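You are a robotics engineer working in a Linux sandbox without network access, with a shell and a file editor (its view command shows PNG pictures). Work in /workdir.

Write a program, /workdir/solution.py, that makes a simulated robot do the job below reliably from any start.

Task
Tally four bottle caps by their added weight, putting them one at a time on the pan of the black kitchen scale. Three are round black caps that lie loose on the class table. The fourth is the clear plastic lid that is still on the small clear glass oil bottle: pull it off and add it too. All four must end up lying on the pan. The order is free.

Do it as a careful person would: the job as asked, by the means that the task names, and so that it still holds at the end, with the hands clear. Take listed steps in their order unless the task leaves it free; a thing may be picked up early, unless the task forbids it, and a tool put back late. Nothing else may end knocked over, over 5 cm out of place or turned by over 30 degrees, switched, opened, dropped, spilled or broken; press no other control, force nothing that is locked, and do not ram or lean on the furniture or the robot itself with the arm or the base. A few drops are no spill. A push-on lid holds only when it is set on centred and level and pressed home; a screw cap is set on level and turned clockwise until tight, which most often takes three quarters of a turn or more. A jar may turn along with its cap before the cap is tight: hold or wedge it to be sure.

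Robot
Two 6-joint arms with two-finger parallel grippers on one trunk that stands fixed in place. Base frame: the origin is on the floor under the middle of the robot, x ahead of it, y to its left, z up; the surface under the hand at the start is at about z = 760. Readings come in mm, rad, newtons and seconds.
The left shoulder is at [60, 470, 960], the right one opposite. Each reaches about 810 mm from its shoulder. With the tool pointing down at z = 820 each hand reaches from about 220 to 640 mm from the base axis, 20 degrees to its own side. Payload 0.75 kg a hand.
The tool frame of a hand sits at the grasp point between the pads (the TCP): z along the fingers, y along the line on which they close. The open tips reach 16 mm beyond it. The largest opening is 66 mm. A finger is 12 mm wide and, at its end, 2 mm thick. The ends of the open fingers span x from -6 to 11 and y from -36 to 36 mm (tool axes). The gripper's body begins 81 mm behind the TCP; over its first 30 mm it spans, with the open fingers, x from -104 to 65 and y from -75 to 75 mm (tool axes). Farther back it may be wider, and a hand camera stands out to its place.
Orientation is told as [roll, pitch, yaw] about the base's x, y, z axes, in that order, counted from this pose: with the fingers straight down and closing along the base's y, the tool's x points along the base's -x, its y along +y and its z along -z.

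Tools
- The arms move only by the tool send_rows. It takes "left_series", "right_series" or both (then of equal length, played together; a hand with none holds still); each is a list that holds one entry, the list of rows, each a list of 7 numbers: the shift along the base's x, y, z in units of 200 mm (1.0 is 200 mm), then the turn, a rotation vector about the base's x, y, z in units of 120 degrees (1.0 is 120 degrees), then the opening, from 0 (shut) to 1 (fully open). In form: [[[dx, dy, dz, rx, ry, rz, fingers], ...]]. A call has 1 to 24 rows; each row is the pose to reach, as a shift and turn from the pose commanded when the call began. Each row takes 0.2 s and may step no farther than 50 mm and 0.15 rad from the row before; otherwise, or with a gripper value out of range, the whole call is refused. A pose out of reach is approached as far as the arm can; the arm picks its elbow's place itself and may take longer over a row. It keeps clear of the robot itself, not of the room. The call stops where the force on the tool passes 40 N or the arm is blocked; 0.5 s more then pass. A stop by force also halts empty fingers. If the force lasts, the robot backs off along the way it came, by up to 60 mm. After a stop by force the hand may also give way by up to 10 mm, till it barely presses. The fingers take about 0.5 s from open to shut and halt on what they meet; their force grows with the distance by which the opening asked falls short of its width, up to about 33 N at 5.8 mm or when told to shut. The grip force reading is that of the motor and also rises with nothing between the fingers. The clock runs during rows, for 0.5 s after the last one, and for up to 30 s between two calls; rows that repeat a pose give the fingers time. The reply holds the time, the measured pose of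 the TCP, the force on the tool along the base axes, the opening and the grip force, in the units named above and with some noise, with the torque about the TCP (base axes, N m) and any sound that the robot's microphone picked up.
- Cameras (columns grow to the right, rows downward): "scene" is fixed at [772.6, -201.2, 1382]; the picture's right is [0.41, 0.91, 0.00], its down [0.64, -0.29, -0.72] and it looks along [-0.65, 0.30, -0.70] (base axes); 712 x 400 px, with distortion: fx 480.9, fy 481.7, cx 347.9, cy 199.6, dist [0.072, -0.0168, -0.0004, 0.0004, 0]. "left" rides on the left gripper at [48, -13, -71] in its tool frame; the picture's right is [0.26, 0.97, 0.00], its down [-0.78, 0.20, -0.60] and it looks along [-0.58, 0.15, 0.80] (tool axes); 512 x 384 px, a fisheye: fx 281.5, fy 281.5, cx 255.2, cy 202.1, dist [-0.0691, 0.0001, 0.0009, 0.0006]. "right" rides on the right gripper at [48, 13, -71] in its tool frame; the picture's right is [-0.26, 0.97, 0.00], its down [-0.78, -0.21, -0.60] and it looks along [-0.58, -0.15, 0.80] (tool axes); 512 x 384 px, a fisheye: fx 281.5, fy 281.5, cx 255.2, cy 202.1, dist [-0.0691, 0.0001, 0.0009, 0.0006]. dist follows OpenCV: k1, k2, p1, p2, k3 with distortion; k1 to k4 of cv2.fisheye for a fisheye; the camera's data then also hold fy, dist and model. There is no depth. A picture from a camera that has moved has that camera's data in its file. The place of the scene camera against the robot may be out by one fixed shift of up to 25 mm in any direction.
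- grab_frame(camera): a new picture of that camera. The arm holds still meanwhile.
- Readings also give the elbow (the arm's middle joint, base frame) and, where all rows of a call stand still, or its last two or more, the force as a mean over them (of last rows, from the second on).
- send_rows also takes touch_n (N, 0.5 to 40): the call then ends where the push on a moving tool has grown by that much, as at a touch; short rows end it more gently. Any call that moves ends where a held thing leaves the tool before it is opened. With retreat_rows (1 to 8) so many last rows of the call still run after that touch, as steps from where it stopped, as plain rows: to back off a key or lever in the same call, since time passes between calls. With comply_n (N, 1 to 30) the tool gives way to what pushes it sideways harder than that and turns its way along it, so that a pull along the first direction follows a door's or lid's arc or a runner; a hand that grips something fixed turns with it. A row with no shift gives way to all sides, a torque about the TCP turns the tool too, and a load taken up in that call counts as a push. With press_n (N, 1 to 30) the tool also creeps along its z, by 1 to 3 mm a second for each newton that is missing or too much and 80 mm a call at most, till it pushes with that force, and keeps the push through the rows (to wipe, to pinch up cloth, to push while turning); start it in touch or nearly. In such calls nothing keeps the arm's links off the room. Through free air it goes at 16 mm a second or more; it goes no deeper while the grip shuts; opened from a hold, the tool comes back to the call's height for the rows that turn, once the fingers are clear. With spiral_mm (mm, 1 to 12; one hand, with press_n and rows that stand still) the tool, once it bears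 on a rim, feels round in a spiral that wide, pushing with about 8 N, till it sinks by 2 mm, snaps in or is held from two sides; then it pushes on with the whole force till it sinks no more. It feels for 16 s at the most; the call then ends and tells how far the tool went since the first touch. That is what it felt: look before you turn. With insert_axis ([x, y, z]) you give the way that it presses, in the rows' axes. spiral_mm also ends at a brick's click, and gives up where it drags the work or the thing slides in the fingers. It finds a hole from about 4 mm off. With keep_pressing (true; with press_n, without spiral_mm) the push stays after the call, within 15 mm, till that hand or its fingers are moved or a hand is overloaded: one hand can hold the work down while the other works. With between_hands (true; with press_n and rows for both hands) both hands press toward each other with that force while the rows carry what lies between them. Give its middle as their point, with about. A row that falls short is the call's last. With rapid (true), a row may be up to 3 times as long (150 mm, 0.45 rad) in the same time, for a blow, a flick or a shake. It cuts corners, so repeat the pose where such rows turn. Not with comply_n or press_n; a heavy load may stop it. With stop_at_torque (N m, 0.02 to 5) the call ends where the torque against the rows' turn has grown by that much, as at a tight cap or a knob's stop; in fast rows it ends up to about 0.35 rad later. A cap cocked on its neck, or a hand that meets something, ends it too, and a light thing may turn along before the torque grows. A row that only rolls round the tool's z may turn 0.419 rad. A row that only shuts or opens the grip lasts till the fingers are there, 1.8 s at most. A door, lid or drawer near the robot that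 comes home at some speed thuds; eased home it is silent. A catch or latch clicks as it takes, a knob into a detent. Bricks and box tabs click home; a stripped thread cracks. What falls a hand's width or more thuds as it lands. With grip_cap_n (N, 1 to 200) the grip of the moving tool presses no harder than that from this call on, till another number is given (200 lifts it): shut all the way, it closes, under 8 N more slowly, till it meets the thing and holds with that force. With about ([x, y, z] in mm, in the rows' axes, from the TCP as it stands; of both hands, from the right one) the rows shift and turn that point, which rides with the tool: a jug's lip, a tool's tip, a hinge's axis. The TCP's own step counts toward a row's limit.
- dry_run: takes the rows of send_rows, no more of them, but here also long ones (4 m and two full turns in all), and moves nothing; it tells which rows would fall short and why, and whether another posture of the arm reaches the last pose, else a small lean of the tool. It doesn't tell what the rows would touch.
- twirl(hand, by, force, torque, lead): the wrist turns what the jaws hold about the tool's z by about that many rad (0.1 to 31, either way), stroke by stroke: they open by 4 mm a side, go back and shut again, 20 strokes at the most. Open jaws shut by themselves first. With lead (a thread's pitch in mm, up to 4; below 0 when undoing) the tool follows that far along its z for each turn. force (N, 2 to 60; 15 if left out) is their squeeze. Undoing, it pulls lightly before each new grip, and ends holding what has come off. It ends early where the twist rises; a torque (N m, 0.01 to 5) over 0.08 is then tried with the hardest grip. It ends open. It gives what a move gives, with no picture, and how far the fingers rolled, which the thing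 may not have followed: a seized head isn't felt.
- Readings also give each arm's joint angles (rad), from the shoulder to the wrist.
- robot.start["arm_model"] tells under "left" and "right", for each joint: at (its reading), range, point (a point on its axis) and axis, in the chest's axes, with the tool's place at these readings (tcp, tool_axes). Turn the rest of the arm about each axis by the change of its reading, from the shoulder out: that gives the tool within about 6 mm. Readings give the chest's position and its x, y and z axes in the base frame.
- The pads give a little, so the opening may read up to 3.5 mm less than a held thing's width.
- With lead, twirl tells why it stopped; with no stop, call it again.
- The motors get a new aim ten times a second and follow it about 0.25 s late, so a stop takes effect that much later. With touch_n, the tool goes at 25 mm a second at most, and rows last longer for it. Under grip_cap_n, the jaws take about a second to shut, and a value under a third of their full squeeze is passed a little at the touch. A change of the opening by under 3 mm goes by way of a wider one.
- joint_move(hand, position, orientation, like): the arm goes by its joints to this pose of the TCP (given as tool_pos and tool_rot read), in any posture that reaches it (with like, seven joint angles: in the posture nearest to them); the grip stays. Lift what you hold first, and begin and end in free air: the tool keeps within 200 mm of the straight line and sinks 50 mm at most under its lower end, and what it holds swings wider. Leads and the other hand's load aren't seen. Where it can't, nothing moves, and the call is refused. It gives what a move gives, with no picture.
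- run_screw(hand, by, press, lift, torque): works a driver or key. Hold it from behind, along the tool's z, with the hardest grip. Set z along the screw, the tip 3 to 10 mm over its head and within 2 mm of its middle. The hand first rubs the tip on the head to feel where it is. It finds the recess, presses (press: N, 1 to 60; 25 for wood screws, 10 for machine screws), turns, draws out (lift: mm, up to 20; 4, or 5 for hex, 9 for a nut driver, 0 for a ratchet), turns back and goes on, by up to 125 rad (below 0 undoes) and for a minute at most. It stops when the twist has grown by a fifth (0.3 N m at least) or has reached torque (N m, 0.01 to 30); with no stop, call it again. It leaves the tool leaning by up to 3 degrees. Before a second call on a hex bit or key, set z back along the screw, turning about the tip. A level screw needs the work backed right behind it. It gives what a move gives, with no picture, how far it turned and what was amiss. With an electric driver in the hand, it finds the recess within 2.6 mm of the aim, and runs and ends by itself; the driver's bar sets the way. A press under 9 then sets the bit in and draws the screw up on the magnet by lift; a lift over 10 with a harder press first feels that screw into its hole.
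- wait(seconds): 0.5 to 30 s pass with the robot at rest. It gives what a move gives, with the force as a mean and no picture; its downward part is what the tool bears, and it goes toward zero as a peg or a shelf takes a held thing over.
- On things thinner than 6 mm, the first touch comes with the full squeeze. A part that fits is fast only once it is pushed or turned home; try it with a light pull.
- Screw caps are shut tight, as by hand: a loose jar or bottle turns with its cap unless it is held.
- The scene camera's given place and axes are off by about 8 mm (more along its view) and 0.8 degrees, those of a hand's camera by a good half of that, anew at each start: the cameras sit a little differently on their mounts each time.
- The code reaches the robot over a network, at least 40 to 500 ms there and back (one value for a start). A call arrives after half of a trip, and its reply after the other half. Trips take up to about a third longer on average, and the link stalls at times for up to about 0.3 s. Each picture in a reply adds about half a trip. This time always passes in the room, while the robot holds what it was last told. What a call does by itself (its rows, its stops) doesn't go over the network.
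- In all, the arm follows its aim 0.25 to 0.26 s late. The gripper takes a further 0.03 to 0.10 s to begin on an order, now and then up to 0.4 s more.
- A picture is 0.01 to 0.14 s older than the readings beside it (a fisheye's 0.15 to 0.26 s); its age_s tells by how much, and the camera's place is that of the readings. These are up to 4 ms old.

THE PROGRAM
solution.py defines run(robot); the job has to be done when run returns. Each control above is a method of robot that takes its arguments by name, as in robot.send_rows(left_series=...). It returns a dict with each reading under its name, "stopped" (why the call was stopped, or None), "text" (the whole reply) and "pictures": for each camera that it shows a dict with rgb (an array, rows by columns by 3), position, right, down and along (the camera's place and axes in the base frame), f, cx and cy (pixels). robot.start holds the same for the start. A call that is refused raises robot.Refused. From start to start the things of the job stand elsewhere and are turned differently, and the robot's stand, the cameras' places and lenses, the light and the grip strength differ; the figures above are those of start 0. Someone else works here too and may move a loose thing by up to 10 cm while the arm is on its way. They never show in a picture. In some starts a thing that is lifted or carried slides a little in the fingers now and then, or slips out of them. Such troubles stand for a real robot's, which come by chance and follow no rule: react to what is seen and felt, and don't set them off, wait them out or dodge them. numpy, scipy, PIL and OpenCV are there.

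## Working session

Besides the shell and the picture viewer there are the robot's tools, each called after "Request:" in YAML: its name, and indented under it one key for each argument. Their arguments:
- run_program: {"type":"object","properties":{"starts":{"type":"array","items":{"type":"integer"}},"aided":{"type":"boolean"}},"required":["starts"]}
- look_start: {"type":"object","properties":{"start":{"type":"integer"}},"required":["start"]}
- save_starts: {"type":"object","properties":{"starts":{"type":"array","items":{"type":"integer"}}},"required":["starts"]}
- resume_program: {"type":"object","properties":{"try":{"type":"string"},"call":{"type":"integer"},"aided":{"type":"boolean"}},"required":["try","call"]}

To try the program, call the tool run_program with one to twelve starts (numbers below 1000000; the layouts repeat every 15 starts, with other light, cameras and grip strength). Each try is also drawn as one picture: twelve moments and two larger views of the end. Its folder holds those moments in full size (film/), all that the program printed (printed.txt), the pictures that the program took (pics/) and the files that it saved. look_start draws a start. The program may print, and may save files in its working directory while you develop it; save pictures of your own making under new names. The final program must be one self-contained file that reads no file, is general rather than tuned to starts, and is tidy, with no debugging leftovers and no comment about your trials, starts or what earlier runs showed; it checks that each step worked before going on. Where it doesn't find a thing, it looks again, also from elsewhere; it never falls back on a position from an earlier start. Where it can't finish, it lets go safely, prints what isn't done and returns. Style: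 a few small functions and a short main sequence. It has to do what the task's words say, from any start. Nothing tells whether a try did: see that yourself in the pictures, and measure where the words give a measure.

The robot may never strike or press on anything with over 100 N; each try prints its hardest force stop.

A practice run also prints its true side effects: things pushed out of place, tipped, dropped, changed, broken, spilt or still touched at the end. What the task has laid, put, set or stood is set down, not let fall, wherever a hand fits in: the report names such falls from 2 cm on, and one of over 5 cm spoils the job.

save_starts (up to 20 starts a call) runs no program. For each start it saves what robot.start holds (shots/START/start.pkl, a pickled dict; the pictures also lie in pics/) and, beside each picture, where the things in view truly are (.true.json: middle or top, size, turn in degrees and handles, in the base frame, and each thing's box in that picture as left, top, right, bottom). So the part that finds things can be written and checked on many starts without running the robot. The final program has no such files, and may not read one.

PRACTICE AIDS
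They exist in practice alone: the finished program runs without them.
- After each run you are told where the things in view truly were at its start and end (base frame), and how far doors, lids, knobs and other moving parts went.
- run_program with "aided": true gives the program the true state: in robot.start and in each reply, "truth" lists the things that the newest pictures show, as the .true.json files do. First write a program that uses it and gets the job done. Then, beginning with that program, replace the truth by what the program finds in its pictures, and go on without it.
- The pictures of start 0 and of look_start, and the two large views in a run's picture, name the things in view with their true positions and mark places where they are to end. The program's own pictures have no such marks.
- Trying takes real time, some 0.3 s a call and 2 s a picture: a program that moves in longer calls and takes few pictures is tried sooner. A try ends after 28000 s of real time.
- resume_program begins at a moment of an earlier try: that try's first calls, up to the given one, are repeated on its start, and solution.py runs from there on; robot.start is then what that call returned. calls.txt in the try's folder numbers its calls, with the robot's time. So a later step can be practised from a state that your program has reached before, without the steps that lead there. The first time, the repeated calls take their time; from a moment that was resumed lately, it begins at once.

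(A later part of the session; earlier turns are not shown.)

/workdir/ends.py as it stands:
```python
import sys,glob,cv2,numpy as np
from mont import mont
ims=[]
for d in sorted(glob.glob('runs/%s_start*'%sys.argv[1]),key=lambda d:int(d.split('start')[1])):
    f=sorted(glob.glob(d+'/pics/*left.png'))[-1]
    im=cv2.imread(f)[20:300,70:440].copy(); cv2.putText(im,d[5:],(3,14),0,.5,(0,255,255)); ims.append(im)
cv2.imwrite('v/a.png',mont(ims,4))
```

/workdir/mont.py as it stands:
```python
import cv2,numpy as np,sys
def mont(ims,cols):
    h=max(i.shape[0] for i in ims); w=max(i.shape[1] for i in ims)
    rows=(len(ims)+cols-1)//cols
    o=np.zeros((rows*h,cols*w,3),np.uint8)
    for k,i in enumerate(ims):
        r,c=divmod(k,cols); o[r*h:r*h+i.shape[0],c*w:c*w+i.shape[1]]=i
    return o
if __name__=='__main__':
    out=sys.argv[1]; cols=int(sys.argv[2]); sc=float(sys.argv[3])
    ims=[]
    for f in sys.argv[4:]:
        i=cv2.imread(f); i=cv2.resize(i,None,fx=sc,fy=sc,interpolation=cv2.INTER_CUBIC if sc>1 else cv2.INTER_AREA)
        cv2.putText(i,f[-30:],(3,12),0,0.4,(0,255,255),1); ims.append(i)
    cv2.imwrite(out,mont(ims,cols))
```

Request:
run_program:
  starts: [30003,41209,52507,63008,75009,84014,90000,105001,120002,135005,150006,165010]

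```text
start 30003: the program ran to its end; ended at 358 s after 166 calls; force stops 0; side effects: none; picture: runs/019_start30003/film.png
truly, at the start (base frame, mm): bottle cap middle [400.0, 150.0, 770.0], turned -90.0 degrees; kitchen scale pan top [448.0, 30.0, 780.0], turned -90.0 degrees; bottle cap middle [400.0, -90.0, 770.0], turned -90.0 degrees; bottle cap middle [490.0, -90.0, 770.0], turned -90.0 degrees; oil bottle middle [490.0, 155.0, 807.0], turned -90.0 degrees; kitchen scale tare button middle [344.0, -25.0, 781.0], slid to -0.0 (shut 0.0, open 2.0); kitchen scale middle [430.0, 30.0, 771.0], turned -90.0 degrees; spatula middle [428.0, -137.0, 765.0], turned -1.0 degrees; laminated menu middle [432.0, 40.0, 761.0], turned -91.0 degrees; work mat middle [450.0, 35.0, 760.0], turned -90.0 degrees; plastic lid middle [490.0, 155.0, 851.0], turned -90.0 degrees; wick tube middle [564.0, -111.0, 767.0], turned 2.0 degrees; melter lid middle [650.0, 36.0, 938.0], turned 174.0 degrees; screw lid middle [647.0, -95.0, 840.0], turned -95.0 degrees; candle wick middle [569.0, 24.0, 765.0], turned -3.0 degrees; wooden lid middle [568.0, -283.0, 839.0], turned -90.0 degrees
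truly, at the end (base frame, mm): bottle cap middle [410.0, -11.0, 788.0], turned -101.0 degrees; kitchen scale pan top [448.0, 30.0, 780.0], turned -90.0 degrees; bottle cap middle [490.0, -11.0, 788.0], turned -91.0 degrees; bottle cap middle [449.0, -11.0, 788.0], turned -112.0 degrees; oil bottle middle [490.0, 154.0, 807.0], turned -91.0 degrees; probe cap middle [353.0, 220.0, 764.0], turned -89.0 degrees; candle wick middle [445.0, 308.0, 833.0], turned -90.0 degrees; probe cap middle [355.0, -358.0, 765.0], turned -92.0 degrees; wicked jar middle [445.0, 308.0, 800.0], turned -90.0 degrees; wick sticker middle [445.0, 308.0, 771.0], turned -90.0 degrees; spatula middle [428.0, -137.0, 765.0], turned -1.0 degrees; thermometer middle [427.0, 222.0, 774.0], turned -89.0 degrees; arc lighter middle [429.0, 374.0, 767.0], turned -87.0 degrees; plastic lid middle [416.0, 64.0, 785.0], turned -43.0 degrees; kitchen scale tare button middle [344.0, -25.0, 781.0], slid to -0.0 (shut 0.0, open 2.0); wooden lid middle [560.0, 310.0, 839.0], turned -90.0 degrees
truly, parts that move: kitchen scale tare button slides from 0 (shut) to 2 (open) mm: -0 at the start, -0 to -0 on the way, -0 at the end; lighter button slides from 0 (shut) to 1 (open) mm: -0 at the start, -0 to -0 on the way, -0 at the end; power button slides from 0 (shut) to 1 (open) mm: -0 at the start, -0 to -0 on the way, -0 at the end; unit button slides from 0 (shut) to 1 (open) mm: -0 at the start, -0 to -0 on the way, -0 at the end; dial turns from 0 (shut) to 355 (open) degrees: 0 at the start, 0 to 0 on the way, 0 at the end; melter heat switch turns from 0 (shut) to 14 (open) degrees: -0 at the start, -0 to -0 on the way, -0 at the end
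Done: the three caps and the lid lie on the pan.

start 41209: the program ran to its end; ended at 349 s after 171 calls; force stops 0; side effects: none; picture: runs/019_start41209/film.png
truly, at the start (base frame, mm): bottle cap middle [400.0, 150.0, 770.0], turned -90.0 degrees; kitchen scale pan top [448.0, 30.0, 780.0], turned -90.0 degrees; bottle cap middle [400.0, -90.0, 770.0], turned -90.0 degrees; bottle cap middle [490.0, -90.0, 770.0], turned -90.0 degrees; oil bottle middle [490.0, 155.0, 807.0], turned -90.0 degrees; kitchen scale tare button middle [344.0, -25.0, 781.0], slid to -0.0 (shut 0.0, open 2.0); plastic lid middle [490.0, 155.0, 851.0], turned -90.0 degrees; candle wick middle [445.0, 308.0, 833.0], turned -90.0 degrees; spatula middle [428.0, -137.0, 765.0], turned -1.0 degrees; probe cap middle [353.0, 221.0, 765.0], turned -89.0 degrees; wicked jar middle [445.0, 308.0, 800.0], turned -90.0 degrees; kitchen scale middle [430.0, 30.0, 771.0], turned -90.0 degrees; wooden lid middle [560.0, 310.0, 839.0], turned -90.0 degrees; laminated menu middle [432.0, 40.0, 761.0], turned -91.0 degrees; thermometer middle [427.0, 222.0, 774.0], turned -89.0 degrees; work mat middle [450.0, 35.0, 760.0], turned -90.0 degrees
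truly, at the end (base frame, mm): bottle cap middle [409.0, -13.0, 788.0], turned -101.0 degrees; kitchen scale pan top [448.0, 30.0, 780.0], turned -90.0 degrees; bottle cap middle [490.0, -10.0, 788.0], turned -91.0 degrees; bottle cap middle [447.0, -12.0, 788.0], turned -112.0 degrees; oil bottle middle [491.0, 155.0, 807.0], turned -91.0 degrees; probe cap middle [353.0, 221.0, 764.0], turned -89.0 degrees; candle wick middle [445.0, 308.0, 833.0], turned -90.0 degrees; probe cap middle [355.0, -358.0, 765.0], turned -92.0 degrees; wicked jar middle [445.0, 308.0, 800.0], turned -90.0 degrees; candle snuffer middle [355.0, 450.0, 776.0], turned -90.0 degrees; lighter button middle [445.0, 375.0, 775.0], slid to -0.0 (shut 0.0, open 1.0); spatula middle [428.0, -137.0, 765.0], turned -1.0 degrees; thermometer middle [427.0, 222.0, 774.0], turned -89.0 degrees; arc lighter middle [429.0, 374.0, 767.0], turned -87.0 degrees; thermometer middle [429.0, -360.0, 774.0], turned -92.0 degrees; plastic lid middle [416.0, 61.0, 785.0], turned -40.0 degrees
truly, parts that move: kitchen scale tare button slides from 0 (shut) to 2 (open) mm: -0 at the start, -0 to -0 on the way, -0 at the end; lighter button slides from 0 (shut) to 1 (open) mm: -0 at the start, -0 to -0 on the way, -0 at the end; power button slides from 0 (shut) to 1 (open) mm: -0 at the start, -0 to -0 on the way, -0 at the end; unit button slides from 0 (shut) to 1 (open) mm: -0 at the start, -0 to -0 on the way, -0 at the end; dial turns from 0 (shut) to 355 (open) degrees: 0 at the start, 0 to 0 on the way, 0 at the end; melter heat switch turns from 0 (shut) to 14 (open) degrees: -0 at the start, -0 to -0 on the way, -0 at the end
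Done: the three caps and the lid lie on the pan.

start 52507: the program ran to its end; ended at 341 s after 167 calls; force stops 0; side effects: none; picture: runs/019_start52507/film.png
truly, at the start (base frame, mm): bottle cap middle [350.0, 50.0, 770.0], turned -90.0 degrees; kitchen scale pan top [398.0, -70.0, 780.0], turned -90.0 degrees; bottle cap middle [350.0, -190.0, 770.0], turned -90.0 degrees; bottle cap middle [440.0, -190.0, 770.0], turned -90.0 degrees; oil bottle middle [463.0, 55.0, 807.0], turned 8.0 degrees; plastic lid middle [463.0, 55.0, 851.0], turned 8.0 degrees; candle wick middle [395.0, 208.0, 833.0], turned -90.0 degrees; kitchen scale tare button middle [294.0, -125.0, 781.0], slid to -0.0 (shut 0.0, open 2.0); probe cap middle [303.0, 121.0, 765.0], turned -89.0 degrees; wicked jar middle [395.0, 208.0, 800.0], turned -90.0 degrees; kitchen scale middle [380.0, -70.0, 771.0], turned -90.0 degrees; melter lid middle [600.0, -64.0, 938.0], turned 174.0 degrees; spatula middle [378.0, -237.0, 765.0], turned -1.0 degrees; thermometer middle [377.0, 122.0, 774.0], turned -89.0 degrees; laminated menu middle [382.0, -60.0, 761.0], turned -91.0 degrees; work mat middle [401.0, -65.0, 760.0], turned -90.0 degrees
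truly, at the end (base frame, mm): bottle cap middle [439.0, -29.0, 788.0], turned -67.0 degrees; kitchen scale pan top [398.0, -70.0, 780.0], turned -90.0 degrees; bottle cap middle [357.0, -112.0, 788.0], turned -84.0 degrees; bottle cap middle [437.0, -112.0, 788.0], turned -83.0 degrees; oil bottle middle [464.0, 55.0, 807.0], turned 8.0 degrees; candle wick middle [395.0, 208.0, 833.0], turned -90.0 degrees; candle snuffer middle [305.0, 350.0, 776.0], turned -90.0 degrees; kitchen scale tare button middle [294.0, -125.0, 781.0], slid to -0.0 (shut 0.0, open 2.0); wicked jar middle [395.0, 208.0, 800.0], turned -90.0 degrees; lighter button middle [395.0, 275.0, 775.0], slid to -0.0 (shut 0.0, open 1.0); spatula middle [378.0, -237.0, 765.0], turned -1.0 degrees; probe cap middle [303.0, 120.0, 765.0], turned -89.0 degrees; arc lighter middle [379.0, 274.0, 767.0], turned -87.0 degrees; probe cap middle [305.0, -458.0, 765.0], turned -92.0 degrees; wooden lid middle [510.0, 210.0, 839.0], turned -90.0 degrees; unit button middle [436.0, 134.0, 787.0], slid to -0.0 (shut 0.0, open 1.0)
truly, parts that move: kitchen scale tare button slides from 0 (shut) to 2 (open) mm: -0 at the start, -0 to -0 on the way, -0 at the end; lighter button slides from 0 (shut) to 1 (open) mm: -0 at the start, -0 to -0 on the way, -0 at the end; unit button slides from 0 (shut) to 1 (open) mm: -0 at the start, -0 to -0 on the way, -0 at the end; power button slides from 0 (shut) to 1 (open) mm: -0 at the start, -0 to -0 on the way, -0 at the end; dial turns from 0 (shut) to 355 (open) degrees: 0 at the start, 0 to 0 on the way, 0 at the end; melter heat switch turns from 0 (shut) to 14 (open) degrees: -0 at the start, -0 to -0 on the way, -0 at the end
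Done: the three caps and the lid lie on the pan.

start 63008: the program ran to its end; ended at 334 s after 167 calls; force stops 0; side effects: none; picture: runs/019_start63008/film.png
truly, at the start (base frame, mm): bottle cap middle [400.0, 100.0, 770.0], turned -90.0 degrees; kitchen scale pan top [448.0, -20.0, 780.0], turned -90.0 degrees; bottle cap middle [400.0, -140.0, 770.0], turned -90.0 degrees; bottle cap middle [490.0, -140.0, 770.0], turned -90.0 degrees; oil bottle middle [493.0, 108.0, 807.0], turned 87.0 degrees; spatula middle [428.0, -187.0, 765.0], turned -1.0 degrees; kitchen scale tare button middle [344.0, -75.0, 781.0], slid to -0.0 (shut 0.0, open 2.0); plastic lid middle [493.0, 108.0, 851.0], turned 87.0 degrees; candle wick middle [445.0, 258.0, 833.0], turned -90.0 degrees; probe cap middle [353.0, 170.0, 765.0], turned -89.0 degrees; kitchen scale middle [430.0, -20.0, 771.0], turned -90.0 degrees; wooden lid middle [568.0, -333.0, 839.0], turned -90.0 degrees; wicked jar middle [445.0, 258.0, 800.0], turned -90.0 degrees; laminated menu middle [432.0, -10.0, 761.0], turned -91.0 degrees; work mat middle [450.0, -16.0, 760.0], turned -90.0 degrees; wick tube middle [564.0, -161.0, 767.0], turned 2.0 degrees
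truly, at the end (base frame, mm): bottle cap middle [408.0, 21.0, 788.0], turned -95.0 degrees; kitchen scale pan top [448.0, -20.0, 780.0], turned -90.0 degrees; bottle cap middle [407.0, -60.0, 788.0], turned -84.0 degrees; bottle cap middle [488.0, 18.0, 788.0], turned -79.0 degrees; oil bottle middle [495.0, 108.0, 807.0], turned 88.0 degrees; candle wick middle [445.0, 258.0, 833.0], turned -90.0 degrees; probe cap middle [353.0, 170.0, 765.0], turned -89.0 degrees; candle snuffer middle [355.0, 400.0, 776.0], turned -90.0 degrees; wicked jar middle [445.0, 258.0, 800.0], turned -90.0 degrees; probe cap middle [355.0, -408.0, 765.0], turned -92.0 degrees; lighter button middle [445.0, 325.0, 775.0], slid to -0.0 (shut 0.0, open 1.0); kitchen scale tare button middle [344.0, -75.0, 781.0], slid to -0.0 (shut 0.0, open 2.0); spatula middle [428.0, -187.0, 765.0], turned -1.0 degrees; arc lighter middle [429.0, 324.0, 767.0], turned -87.0 degrees; thermometer middle [427.0, 172.0, 774.0], turned -89.0 degrees; wooden lid middle [560.0, 260.0, 839.0], turned -90.0 degrees
truly, parts that move: kitchen scale tare button slides from 0 (shut) to 2 (open) mm: -0 at the start, -0 to -0 on the way, -0 at the end; lighter button slides from 0 (shut) to 1 (open) mm: -0 at the start, -0 to -0 on the way, -0 at the end; power button slides from 0 (shut) to 1 (open) mm: -0 at the start, -0 to -0 on the way, -0 at the end; unit button slides from 0 (shut) to 1 (open) mm: -0 at the start, -0 to -0 on the way, -0 at the end; dial turns from 0 (shut) to 355 (open) degrees: 0 at the start, 0 to 0 on the way, 0 at the end; melter heat switch turns from 0 (shut) to 14 (open) degrees: -0 at the start, -0 to -0 on the way, -0 at the end
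Done: the three caps and the lid lie on the pan.

start 75009: the program ran to its end; ended at 380 s after 173 calls; force stops 0; side effects: none; picture: runs/019_start75009/film.png
truly, at the start (base frame, mm): bottle cap middle [350.0, 150.0, 770.0], turned -90.0 degrees; kitchen scale pan top [398.0, 30.0, 780.0], turned -90.0 degrees; bottle cap middle [350.0, -90.0, 770.0], turned -90.0 degrees; bottle cap middle [440.0, -90.0, 770.0], turned -90.0 degrees; oil bottle middle [440.0, 155.0, 807.0], turned -90.0 degrees; kitchen scale tare button middle [294.0, -25.0, 781.0], slid to -0.0 (shut 0.0, open 2.0); plastic lid middle [440.0, 155.0, 851.0], turned -90.0 degrees; kitchen scale middle [380.0, 30.0, 771.0], turned -90.0 degrees; candle wick middle [395.0, 308.0, 833.0], turned -90.0 degrees; spatula middle [378.0, -137.0, 765.0], turned -1.0 degrees; laminated menu middle [382.0, 40.0, 761.0], turned -91.0 degrees; work mat middle [401.0, 34.0, 760.0], turned -90.0 degrees; probe cap middle [303.0, 220.0, 765.0], turned -89.0 degrees; wicked jar middle [395.0, 308.0, 800.0], turned -90.0 degrees; melter lid middle [600.0, 36.0, 938.0], turned 174.0 degrees; wooden lid middle [510.0, 310.0, 839.0], turned -90.0 degrees
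truly, at the end (base frame, mm): bottle cap middle [356.0, -11.0, 788.0], turned -104.0 degrees; kitchen scale pan top [398.0, 30.0, 780.0], turned -90.0 degrees; bottle cap middle [439.0, -12.0, 788.0], turned -92.0 degrees; bottle cap middle [439.0, 51.0, 788.0], turned -78.0 degrees; oil bottle middle [442.0, 156.0, 807.0], turned -89.0 degrees; candle wick middle [395.0, 308.0, 833.0], turned -90.0 degrees; probe cap middle [303.0, 220.0, 765.0], turned -89.0 degrees; probe cap middle [305.0, -358.0, 765.0], turned -92.0 degrees; wicked jar middle [395.0, 308.0, 800.0], turned -90.0 degrees; lighter button middle [395.0, 375.0, 775.0], slid to -0.0 (shut 0.0, open 1.0); candle snuffer middle [305.0, 450.0, 776.0], turned -90.0 degrees; spatula middle [378.0, -137.0, 765.0], turned -1.0 degrees; thermometer middle [377.0, 222.0, 774.0], turned -89.0 degrees; arc lighter middle [379.0, 374.0, 767.0], turned -87.0 degrees; wooden lid middle [510.0, 310.0, 839.0], turned -90.0 degrees; wooden lid middle [518.0, -283.0, 839.0], turned -90.0 degrees
truly, parts that move: kitchen scale tare button slides from 0 (shut) to 2 (open) mm: -0 at the start, -0 to -0 on the way, -0 at the end; lighter button slides from 0 (shut) to 1 (open) mm: -0 at the start, -0 to -0 on the way, -0 at the end; power button slides from 0 (shut) to 1 (open) mm: -0 at the start, -0 to -0 on the way, -0 at the end; unit button slides from 0 (shut) to 1 (open) mm: -0 at the start, -0 to -0 on the way, -0 at the end; dial turns from 0 (shut) to 355 (open) degrees: 0 at the start, 0 to 0 on the way, 0 at the end; melter heat switch turns from 0 (shut) to 14 (open) degrees: -0 at the start, -0 to -0 on the way, -0 at the end
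Done: the three caps and the lid lie on the pan.

start 84014: the program ran to its end; ended at 331 s after 170 calls; force stops 0; side effects: none; picture: runs/019_start84014/film.png
truly, at the start (base frame, mm): bottle cap middle [400.0, 150.0, 770.0], turned -90.0 degrees; kitchen scale pan top [448.0, 30.0, 780.0], turned -90.0 degrees; bottle cap middle [400.0, -90.0, 770.0], turned -90.0 degrees; bottle cap middle [490.0, -90.0, 770.0], turned -90.0 degrees; oil bottle middle [490.0, 155.0, 807.0], turned -90.0 degrees; plastic lid middle [490.0, 155.0, 851.0], turned -90.0 degrees; candle wick middle [445.0, 308.0, 833.0], turned -90.0 degrees; probe cap middle [353.0, 220.0, 765.0], turned -89.0 degrees; wicked jar middle [445.0, 308.0, 800.0], turned -90.0 degrees; thermometer middle [427.0, 222.0, 774.0], turned -89.0 degrees; kitchen scale tare button middle [344.0, -25.0, 781.0], slid to -0.0 (shut 0.0, open 2.0); wooden lid middle [560.0, 310.0, 839.0], turned -90.0 degrees; lighter button middle [445.0, 375.0, 775.0], slid to -0.0 (shut 0.0, open 1.0); arc lighter middle [429.0, 374.0, 767.0], turned -87.0 degrees; candle jar middle [560.0, 310.0, 800.0], turned -90.0 degrees; kitchen scale middle [430.0, 30.0, 771.0], turned -90.0 degrees
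truly, at the end (base frame, mm): bottle cap middle [411.0, 66.0, 788.0], turned -96.0 degrees; kitchen scale pan top [448.0, 30.0, 780.0], turned -90.0 degrees; bottle cap middle [484.0, -10.0, 788.0], turned -91.0 degrees; bottle cap middle [470.0, 29.0, 788.0], turned -71.0 degrees; oil bottle middle [490.0, 156.0, 807.0], turned -90.0 degrees; probe cap middle [353.0, 220.0, 765.0], turned -89.0 degrees; candle wick middle [445.0, 308.0, 833.0], turned -90.0 degrees; probe cap middle [355.0, -358.0, 765.0], turned -92.0 degrees; wicked jar middle [445.0, 308.0, 800.0], turned -90.0 degrees; candle snuffer middle [355.0, 450.0, 776.0], turned -90.0 degrees; lighter button middle [445.0, 375.0, 775.0], slid to -0.0 (shut 0.0, open 1.0); arc lighter middle [429.0, 374.0, 767.0], turned -87.0 degrees; thermometer middle [427.0, 222.0, 774.0], turned -89.0 degrees; spatula middle [428.0, -137.0, 765.0], turned -1.0 degrees; kitchen scale tare button middle [344.0, -25.0, 781.0], slid to -0.0 (shut 0.0, open 2.0); wooden lid middle [560.0, 310.0, 839.0], turned -90.0 degrees
truly, parts that move: kitchen scale tare button slides from 0 (shut) to 2 (open) mm: -0 at the start, -0 to -0 on the way, -0 at the end; lighter button slides from 0 (shut) to 1 (open) mm: -0 at the start, -0 to -0 on the way, -0 at the end; power button slides from 0 (shut) to 1 (open) mm: -0 at the start, -0 to -0 on the way, -0 at the end; unit button slides from 0 (shut) to 1 (open) mm: -0 at the start, -0 to -0 on the way, -0 at the end; dial turns from 0 (shut) to 355 (open) degrees: 0 at the start, 0 to 0 on the way, 0 at the end; melter heat switch turns from 0 (shut) to 14 (open) degrees: -0 at the start, -0 to -0 on the way, -0 at the end
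Done: the three caps and the lid lie on the pan.

start 90000: the program ran to its end; ended at 352 s after 164 calls; force stops 0; side effects: none; picture: runs/019_start90000/film.png
truly, at the start (base frame, mm): bottle cap middle [350.0, 100.0, 770.0], turned -90.0 degrees; kitchen scale pan top [398.0, -20.0, 780.0], turned -90.0 degrees; bottle cap middle [350.0, -140.0, 770.0], turned -90.0 degrees; bottle cap middle [440.0, -140.0, 770.0], turned -90.0 degrees; oil bottle middle [440.0, 105.0, 807.0], turned -90.0 degrees; plastic lid middle [440.0, 105.0, 851.0], turned -90.0 degrees; kitchen scale tare button middle [294.0, -75.0, 781.0], slid to -0.0 (shut 0.0, open 2.0); candle wick middle [395.0, 258.0, 833.0], turned -90.0 degrees; spatula middle [378.0, -187.0, 765.0], turned -1.0 degrees; probe cap middle [303.0, 170.0, 765.0], turned -89.0 degrees; kitchen scale middle [380.0, -20.0, 771.0], turned -90.0 degrees; wicked jar middle [395.0, 258.0, 800.0], turned -90.0 degrees; thermometer middle [377.0, 172.0, 774.0], turned -89.0 degrees; laminated menu middle [382.0, -10.0, 761.0], turned -91.0 degrees; work mat middle [400.0, -16.0, 760.0], turned -90.0 degrees; wooden lid middle [510.0, 260.0, 839.0], turned -90.0 degrees
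truly, at the end (base frame, mm): bottle cap middle [359.0, 23.0, 788.0], turned -94.0 degrees; kitchen scale pan top [398.0, -20.0, 780.0], turned -90.0 degrees; bottle cap middle [360.0, -59.0, 788.0], turned -84.0 degrees; bottle cap middle [442.0, 22.0, 788.0], turned -79.0 degrees; oil bottle middle [441.0, 105.0, 807.0], turned -90.0 degrees; candle wick middle [395.0, 258.0, 833.0], turned -90.0 degrees; wicked jar middle [395.0, 258.0, 800.0], turned -90.0 degrees; probe cap middle [303.0, 170.0, 765.0], turned -89.0 degrees; candle snuffer middle [305.0, 400.0, 776.0], turned -90.0 degrees; probe cap middle [305.0, -408.0, 765.0], turned -92.0 degrees; spatula middle [378.0, -187.0, 765.0], turned -1.0 degrees; arc lighter middle [379.0, 324.0, 767.0], turned -87.0 degrees; kitchen scale tare button middle [294.0, -75.0, 781.0], slid to -0.0 (shut 0.0, open 2.0); wooden lid middle [510.0, 260.0, 839.0], turned -90.0 degrees; thermometer middle [377.0, 172.0, 774.0], turned -89.0 degrees; wooden lid middle [518.0, -333.0, 839.0], turned -90.0 degrees
truly, parts that move: kitchen scale tare button slides from 0 (shut) to 2 (open) mm: -0 at the start, -0 to -0 on the way, -0 at the end; lighter button slides from 0 (shut) to 1 (open) mm: -0 at the start, -0 to -0 on the way, -0 at the end; power button slides from 0 (shut) to 1 (open) mm: -0 at the start, -0 to -0 on the way, -0 at the end; unit button slides from 0 (shut) to 1 (open) mm: -0 at the start, -0 to -0 on the way, -0 at the end; dial turns from 0 (shut) to 355 (open) degrees: 0 at the start, 0 to 0 on the way, 0 at the end; melter heat switch turns from 0 (shut) to 14 (open) degrees: -0 at the start, -0 to -0 on the way, -0 at the end
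Done: the three caps and the lid lie on the pan.

start 105001: the program ran to its end; ended at 316 s after 166 calls; force stops 0; side effects: none; picture: runs/019_start105001/film.png
truly, at the start (base frame, mm): bottle cap middle [350.0, 100.0, 770.0], turned -90.0 degrees; kitchen scale pan top [398.0, -20.0, 780.0], turned -90.0 degrees; bottle cap middle [350.0, -140.0, 770.0], turned -90.0 degrees; bottle cap middle [440.0, -140.0, 770.0], turned -90.0 degrees; oil bottle middle [440.0, 105.0, 807.0], turned -90.0 degrees; plastic lid middle [440.0, 105.0, 851.0], turned -90.0 degrees; kitchen scale tare button middle [294.0, -75.0, 781.0], slid to -0.0 (shut 0.0, open 2.0); probe cap middle [303.0, 171.0, 765.0], turned -89.0 degrees; candle wick middle [395.0, 258.0, 833.0], turned -90.0 degrees; kitchen scale middle [380.0, -20.0, 771.0], turned -90.0 degrees; laminated menu middle [382.0, -10.0, 761.0], turned -91.0 degrees; thermometer middle [377.0, 172.0, 774.0], turned -89.0 degrees; wicked jar middle [395.0, 258.0, 800.0], turned -90.0 degrees; work mat middle [400.0, -15.0, 760.0], turned -90.0 degrees; spatula middle [378.0, -187.0, 765.0], turned -1.0 degrees; wooden lid middle [510.0, 260.0, 839.0], turned -90.0 degrees
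truly, at the end (base frame, mm): bottle cap middle [356.0, 19.0, 788.0], turned -95.0 degrees; kitchen scale pan top [398.0, -20.0, 780.0], turned -90.0 degrees; bottle cap middle [358.0, -60.0, 788.0], turned -85.0 degrees; bottle cap middle [440.0, 22.0, 788.0], turned -76.0 degrees; oil bottle middle [439.0, 106.0, 807.0], turned -89.0 degrees; candle wick middle [395.0, 258.0, 833.0], turned -90.0 degrees; wicked jar middle [395.0, 258.0, 800.0], turned -90.0 degrees; probe cap middle [303.0, 171.0, 764.0], turned -89.0 degrees; candle snuffer middle [305.0, 400.0, 776.0], turned -90.0 degrees; probe cap middle [305.0, -408.0, 765.0], turned -92.0 degrees; spatula middle [378.0, -187.0, 765.0], turned -1.0 degrees; arc lighter middle [379.0, 324.0, 767.0], turned -87.0 degrees; kitchen scale tare button middle [294.0, -75.0, 781.0], slid to -0.0 (shut 0.0, open 2.0); wooden lid middle [510.0, 260.0, 839.0], turned -90.0 degrees; thermometer middle [377.0, 172.0, 774.0], turned -89.0 degrees; wooden lid middle [518.0, -333.0, 839.0], turned -90.0 degrees
truly, parts that move: kitchen scale tare button slides from 0 (shut) to 2 (open) mm: -0 at the start, -0 to -0 on the way, -0 at the end; lighter button slides from 0 (shut) to 1 (open) mm: -0 at the start, -0 to -0 on the way, -0 at the end; power button slides from 0 (shut) to 1 (open) mm: -0 at the start, -0 to -0 on the way, -0 at the end; unit button slides from 0 (shut) to 1 (open) mm: -0 at the start, -0 to -0 on the way, -0 at the end; dial turns from 0 (shut) to 355 (open) degrees: 0 at the start, 0 to 0 on the way, 0 at the end; melter heat switch turns from 0 (shut) to 14 (open) degrees: -0 at the start, -0 to -0 on the way, -0 at the end
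Done: the three caps and the lid lie on the pan.

start 120002: the program ran to its end; ended at 310 s after 165 calls; force stops 0; side effects: none; picture: runs/019_start120002/film.png
truly, at the start (base frame, mm): bottle cap middle [350.0, 100.0, 770.0], turned -90.0 degrees; kitchen scale pan top [398.0, -20.0, 780.0], turned -90.0 degrees; bottle cap middle [350.0, -140.0, 770.0], turned -90.0 degrees; bottle cap middle [440.0, -140.0, 770.0], turned -90.0 degrees; oil bottle middle [440.0, 105.0, 807.0], turned -90.0 degrees; plastic lid middle [440.0, 105.0, 851.0], turned -90.0 degrees; kitchen scale tare button middle [294.0, -75.0, 781.0], slid to -0.0 (shut 0.0, open 2.0); candle wick middle [395.0, 258.0, 833.0], turned -90.0 degrees; probe cap middle [303.0, 171.0, 765.0], turned -89.0 degrees; kitchen scale middle [380.0, -20.0, 771.0], turned -90.0 degrees; spatula middle [378.0, -187.0, 765.0], turned -1.0 degrees; thermometer middle [377.0, 172.0, 774.0], turned -89.0 degrees; wicked jar middle [395.0, 258.0, 800.0], turned -90.0 degrees; laminated menu middle [382.0, -10.0, 761.0], turned -91.0 degrees; work mat middle [400.0, -15.0, 760.0], turned -90.0 degrees; wooden lid middle [510.0, 260.0, 839.0], turned -90.0 degrees
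truly, at the end (base frame, mm): bottle cap middle [359.0, 19.0, 788.0], turned -97.0 degrees; kitchen scale pan top [398.0, -20.0, 780.0], turned -90.0 degrees; bottle cap middle [355.0, -64.0, 788.0], turned -85.0 degrees; bottle cap middle [444.0, 23.0, 788.0], turned -79.0 degrees; oil bottle middle [439.0, 105.0, 807.0], turned -89.0 degrees; candle wick middle [395.0, 258.0, 833.0], turned -90.0 degrees; wicked jar middle [395.0, 258.0, 800.0], turned -90.0 degrees; probe cap middle [303.0, 171.0, 765.0], turned -89.0 degrees; candle snuffer middle [305.0, 400.0, 776.0], turned -90.0 degrees; probe cap middle [305.0, -408.0, 765.0], turned -92.0 degrees; spatula middle [378.0, -187.0, 765.0], turned -1.0 degrees; arc lighter middle [379.0, 324.0, 767.0], turned -87.0 degrees; kitchen scale tare button middle [294.0, -75.0, 781.0], slid to -0.0 (shut 0.0, open 2.0); wooden lid middle [510.0, 260.0, 839.0], turned -90.0 degrees; thermometer middle [377.0, 172.0, 774.0], turned -89.0 degrees; wooden lid middle [518.0, -333.0, 839.0], turned -90.0 degrees
truly, parts that move: kitchen scale tare button slides from 0 (shut) to 2 (open) mm: -0 at the start, -0 to -0 on the way, -0 at the end; lighter button slides from 0 (shut) to 1 (open) mm: -0 at the start, -0 to -0 on the way, -0 at the end; power button slides from 0 (shut) to 1 (open) mm: -0 at the start, -0 to -0 on the way, -0 at the end; unit button slides from 0 (shut) to 1 (open) mm: -0 at the start, -0 to -0 on the way, -0 at the end; dial turns from 0 (shut) to 355 (open) degrees: 0 at the start, 0 to 0 on the way, 0 at the end; melter heat switch turns from 0 (shut) to 14 (open) degrees: -0 at the start, -0 to -0 on the way, -0 at the end
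Done: the three caps and the lid lie on the pan.

start 135005: the program ran to its end; ended at 337 s after 164 calls; force stops 0; side effects: none; picture: runs/019_start135005/film.png
truly, at the start (base frame, mm): bottle cap middle [350.0, 100.0, 770.0], turned -90.0 degrees; kitchen scale pan top [398.0, -20.0, 780.0], turned -90.0 degrees; bottle cap middle [350.0, -140.0, 770.0], turned -90.0 degrees; bottle cap middle [440.0, -140.0, 770.0], turned -90.0 degrees; oil bottle middle [440.0, 105.0, 807.0], turned -90.0 degrees; kitchen scale tare button middle [294.0, -75.0, 781.0], slid to -0.0 (shut 0.0, open 2.0); plastic lid middle [440.0, 105.0, 851.0], turned -90.0 degrees; spatula middle [378.0, -187.0, 765.0], turned -1.0 degrees; kitchen scale middle [380.0, -20.0, 771.0], turned -90.0 degrees; candle wick middle [395.0, 258.0, 833.0], turned -90.0 degrees; laminated menu middle [382.0, -10.0, 761.0], turned -91.0 degrees; probe cap middle [303.0, 171.0, 765.0], turned -89.0 degrees; melter lid middle [600.0, -14.0, 938.0], turned 174.0 degrees; work mat middle [400.0, -15.0, 760.0], turned -90.0 degrees; wooden lid middle [518.0, -333.0, 839.0], turned -90.0 degrees; screw lid middle [597.0, -145.0, 840.0], turned -95.0 degrees
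truly, at the end (base frame, mm): bottle cap middle [357.0, 19.0, 788.0], turned -94.0 degrees; kitchen scale pan top [398.0, -20.0, 780.0], turned -90.0 degrees; bottle cap middle [359.0, -57.0, 788.0], turned -85.0 degrees; bottle cap middle [440.0, 22.0, 788.0], turned -79.0 degrees; oil bottle middle [442.0, 105.0, 807.0], turned -89.0 degrees; candle wick middle [395.0, 258.0, 833.0], turned -90.0 degrees; wicked jar middle [395.0, 258.0, 800.0], turned -90.0 degrees; candle snuffer middle [305.0, 400.0, 776.0], turned -90.0 degrees; probe cap middle [303.0, 171.0, 765.0], turned -89.0 degrees; probe cap middle [305.0, -408.0, 765.0], turned -92.0 degrees; arc lighter middle [379.0, 324.0, 767.0], turned -87.0 degrees; spatula middle [378.0, -187.0, 765.0], turned -1.0 degrees; wooden lid middle [510.0, 260.0, 839.0], turned -90.0 degrees; kitchen scale tare button middle [294.0, -75.0, 781.0], slid to -0.0 (shut 0.0, open 2.0); thermometer middle [377.0, 172.0, 774.0], turned -89.0 degrees; wooden lid middle [518.0, -333.0, 839.0], turned -90.0 degrees
truly, parts that move: kitchen scale tare button slides from 0 (shut) to 2 (open) mm: -0 at the start, -0 to -0 on the way, -0 at the end; lighter button slides from 0 (shut) to 1 (open) mm: -0 at the start, -0 to -0 on the way, -0 at the end; power button slides from 0 (shut) to 1 (open) mm: -0 at the start, -0 to -0 on the way, -0 at the end; unit button slides from 0 (shut) to 1 (open) mm: -0 at the start, -0 to -0 on the way, -0 at the end; dial turns from 0 (shut) to 355 (open) degrees: 0 at the start, 0 to 0 on the way, 0 at the end; melter heat switch turns from 0 (shut) to 14 (open) degrees: -0 at the start, -0 to -0 on the way, -0 at the end
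Done: the three caps and the lid lie on the pan.

start 150006: the program ran to its end; ended at 313 s after 166 calls; force stops 0; side effects: none; picture: runs/019_start150006/film.png
truly, at the start (base frame, mm): bottle cap middle [350.0, 100.0, 770.0], turned -90.0 degrees; kitchen scale pan top [398.0, -20.0, 780.0], turned -90.0 degrees; bottle cap middle [350.0, -140.0, 770.0], turned -90.0 degrees; bottle cap middle [440.0, -140.0, 770.0], turned -90.0 degrees; oil bottle middle [440.0, 105.0, 807.0], turned -90.0 degrees; plastic lid middle [440.0, 105.0, 851.0], turned -90.0 degrees; spatula middle [378.0, -187.0, 765.0], turned -1.0 degrees; kitchen scale tare button middle [294.0, -75.0, 781.0], slid to -0.0 (shut 0.0, open 2.0); candle wick middle [395.0, 258.0, 833.0], turned -90.0 degrees; wooden lid middle [518.0, -333.0, 839.0], turned -90.0 degrees; screw lid middle [597.0, -146.0, 840.0], turned -95.0 degrees; wick tube middle [514.0, -161.0, 767.0], turned 2.0 degrees; kitchen scale middle [380.0, -20.0, 771.0], turned -90.0 degrees; probe cap middle [303.0, 170.0, 765.0], turned -89.0 degrees; melter lid middle [600.0, -14.0, 938.0], turned 174.0 degrees; wicked jar middle [395.0, 258.0, 800.0], turned -90.0 degrees
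truly, at the end (base frame, mm): bottle cap middle [357.0, 20.0, 788.0], turned -95.0 degrees; kitchen scale pan top [398.0, -20.0, 780.0], turned -90.0 degrees; bottle cap middle [439.0, 22.0, 788.0], turned -86.0 degrees; bottle cap middle [357.0, -60.0, 788.0], turned -76.0 degrees; oil bottle middle [439.0, 106.0, 807.0], turned -90.0 degrees; candle wick middle [395.0, 258.0, 833.0], turned -90.0 degrees; wicked jar middle [395.0, 258.0, 800.0], turned -90.0 degrees; probe cap middle [303.0, 170.0, 765.0], turned -89.0 degrees; candle snuffer middle [305.0, 400.0, 776.0], turned -90.0 degrees; lighter button middle [395.0, 325.0, 775.0], slid to -0.0 (shut 0.0, open 1.0); probe cap middle [305.0, -408.0, 765.0], turned -92.0 degrees; spatula middle [378.0, -187.0, 765.0], turned -1.0 degrees; arc lighter middle [379.0, 324.0, 767.0], turned -87.0 degrees; kitchen scale tare button middle [294.0, -75.0, 781.0], slid to -0.0 (shut 0.0, open 2.0); wooden lid middle [510.0, 260.0, 839.0], turned -90.0 degrees; thermometer middle [377.0, 172.0, 774.0], turned -89.0 degrees
truly, parts that move: kitchen scale tare button slides from 0 (shut) to 2 (open) mm: -0 at the start, -0 to -0 on the way, -0 at the end; lighter button slides from 0 (shut) to 1 (open) mm: -0 at the start, -0 to -0 on the way, -0 at the end; power button slides from 0 (shut) to 1 (open) mm: -0 at the start, -0 to -0 on the way, -0 at the end; unit button slides from 0 (shut) to 1 (open) mm: -0 at the start, -0 to -0 on the way, -0 at the end; dial turns from 0 (shut) to 355 (open) degrees: 0 at the start, 0 to 0 on the way, 0 at the end; melter heat switch turns from 0 (shut) to 14 (open) degrees: -0 at the start, -0 to -0 on the way, -0 at the end
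Done: the three caps and the lid lie on the pan.

start 165010: the program ran to its end; ended at 352 s after 165 calls; force stops 0; side effects: none; picture: runs/019_start165010/film.png
truly, at the start (base frame, mm): bottle cap middle [350.0, 100.0, 770.0], turned -90.0 degrees; kitchen scale pan top [398.0, -20.0, 780.0], turned -90.0 degrees; bottle cap middle [350.0, -140.0, 770.0], turned -90.0 degrees; bottle cap middle [440.0, -140.0, 770.0], turned -90.0 degrees; oil bottle middle [440.0, 105.0, 807.0], turned -90.0 degrees; plastic lid middle [440.0, 105.0, 851.0], turned -90.0 degrees; probe cap middle [303.0, 170.0, 765.0], turned -89.0 degrees; thermometer middle [377.0, 172.0, 774.0], turned -89.0 degrees; wicked jar middle [395.0, 258.0, 800.0], turned -90.0 degrees; kitchen scale middle [380.0, -20.0, 771.0], turned -90.0 degrees; laminated menu middle [382.0, -10.0, 761.0], turned -91.0 degrees; wooden lid middle [510.0, 260.0, 839.0], turned -90.0 degrees; work mat middle [400.0, -16.0, 760.0], turned -90.0 degrees; kitchen scale tare button middle [294.0, -75.0, 781.0], slid to -0.0 (shut 0.0, open 2.0); wick holder middle [523.0, 103.0, 762.0], turned -88.0 degrees; wick sticker middle [520.0, 179.0, 762.0], turned -95.0 degrees
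truly, at the end (base frame, mm): bottle cap middle [356.0, 19.0, 788.0], turned -94.0 degrees; kitchen scale pan top [398.0, -20.0, 780.0], turned -90.0 degrees; bottle cap middle [357.0, -61.0, 788.0], turned -85.0 degrees; bottle cap middle [440.0, 23.0, 788.0], turned -78.0 degrees; oil bottle middle [440.0, 105.0, 807.0], turned -90.0 degrees; candle wick middle [395.0, 258.0, 833.0], turned -90.0 degrees; wicked jar middle [395.0, 258.0, 800.0], turned -90.0 degrees; probe cap middle [303.0, 170.0, 764.0], turned -89.0 degrees; probe cap middle [305.0, -408.0, 765.0], turned -92.0 degrees; spatula middle [378.0, -187.0, 765.0], turned -1.0 degrees; arc lighter middle [379.0, 324.0, 767.0], turned -87.0 degrees; kitchen scale tare button middle [294.0, -75.0, 781.0], slid to -0.0 (shut 0.0, open 2.0); wooden lid middle [510.0, 260.0, 839.0], turned -90.0 degrees; thermometer middle [377.0, 172.0, 774.0], turned -89.0 degrees; wooden lid middle [518.0, -333.0, 839.0], turned -90.0 degrees; thermometer middle [379.0, -410.0, 774.0], turned -92.0 degrees
truly, parts that move: kitchen scale tare button slides from 0 (shut) to 2 (open) mm: -0 at the start, -0 to -0 on the way, -0 at the end; lighter button slides from 0 (shut) to 1 (open) mm: -0 at the start, -0 to -0 on the way, -0 at the end; power button slides from 0 (shut) to 1 (open) mm: -0 at the start, -0 to -0 on the way, -0 at the end; unit button slides from 0 (shut) to 1 (open) mm: -0 at the start, -0 to -0 on the way, -0 at the end; dial turns from 0 (shut) to 355 (open) degrees: 0 at the start, 0 to 0 on the way, 0 at the end; melter heat switch turns from 0 (shut) to 14 (open) degrees: -0 at the start, -0 to -0 on the way, -0 at the end
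Done: the three caps and the lid lie on the pan.
```

```bash
cd /workdir && python ends.py 019 && cat runs/019_start*/printed.txt | sort | uniq -c
```

```text
     12 Done: the three caps and the lid lie on the pan.
```

View /workdir/v/a.png

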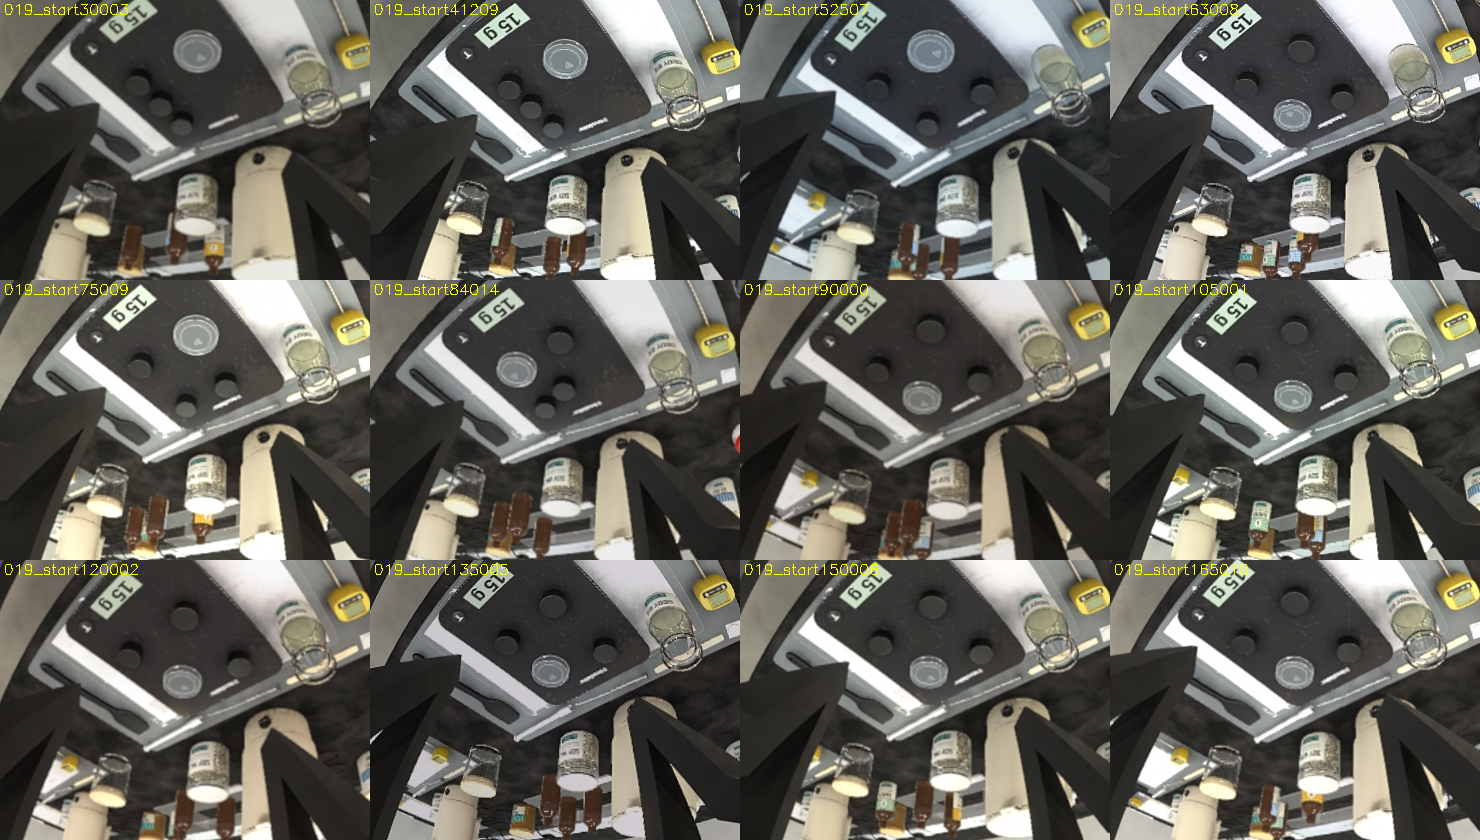

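View /workdir/runs/019_start84014/film.png

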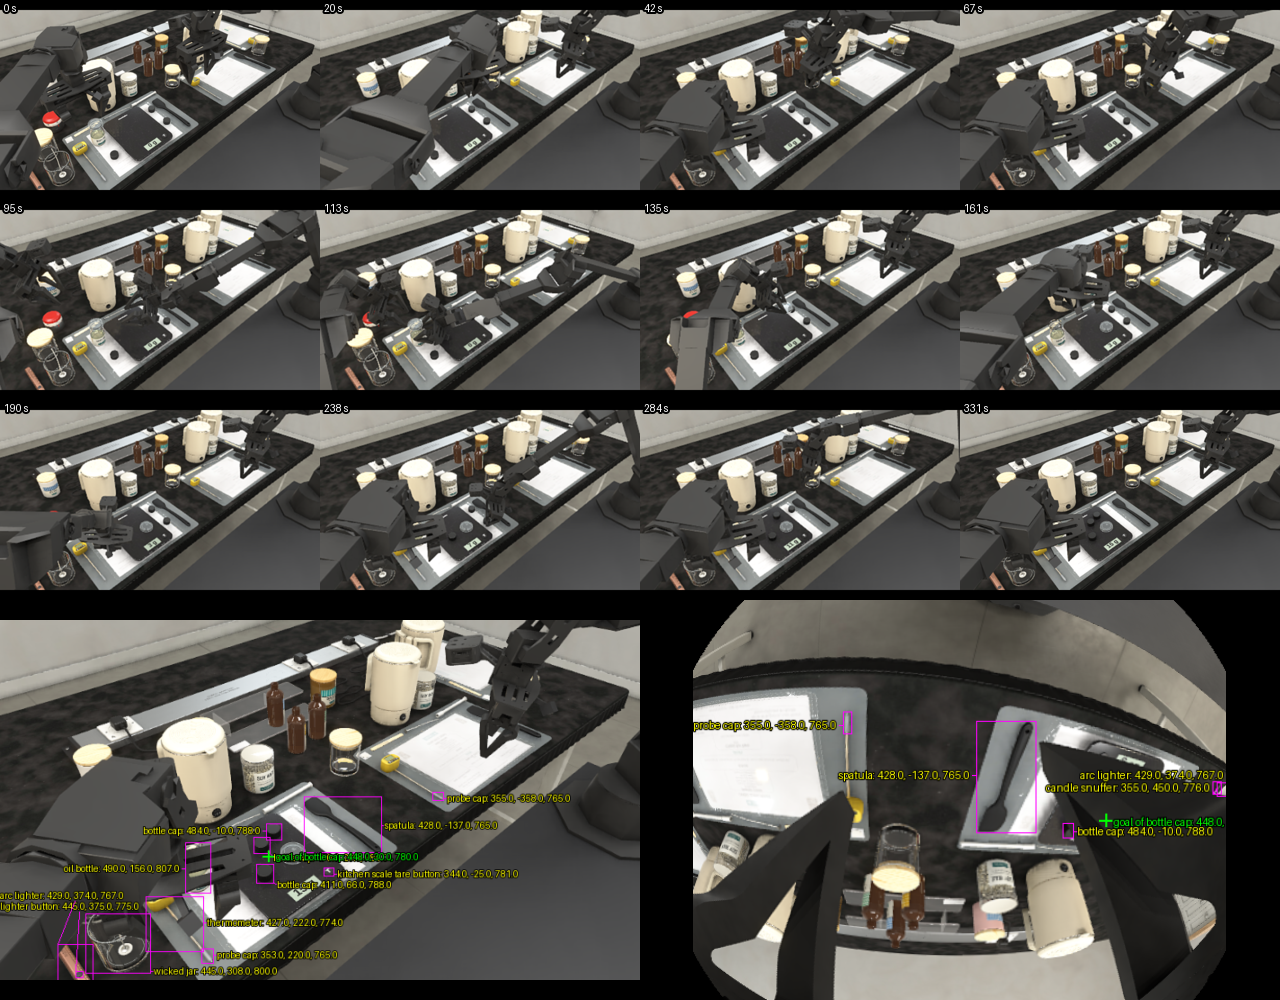

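```bash
cd /workdir && ls runs/019_start84014 && head -5 runs/019_start84014/calls.txt && echo ... && grep -ihE "stop|slip|slid|thud|left the|refus|drop" runs/019_start*/calls.txt runs/019_start*/printed.txt | head; echo "--- file checks"; cmp core.py solution.py && echo "solution.py == core.py"; grep -nE "open\(|pickle|truth|imwrite|import os|sys\.|time\.sleep" solution.py; python -m py_compile solution.py && echo compiles
```

```text
calls.txt
film
film.png
pics
printed.txt
solution.py
1 2.6 s send_rows
2 5.0 s send_rows
3 7.4 s send_rows
4 7.5 s grab_frame
5 9.3 s send_rows
...
--- file checks
solution.py == core.py
compiles
```

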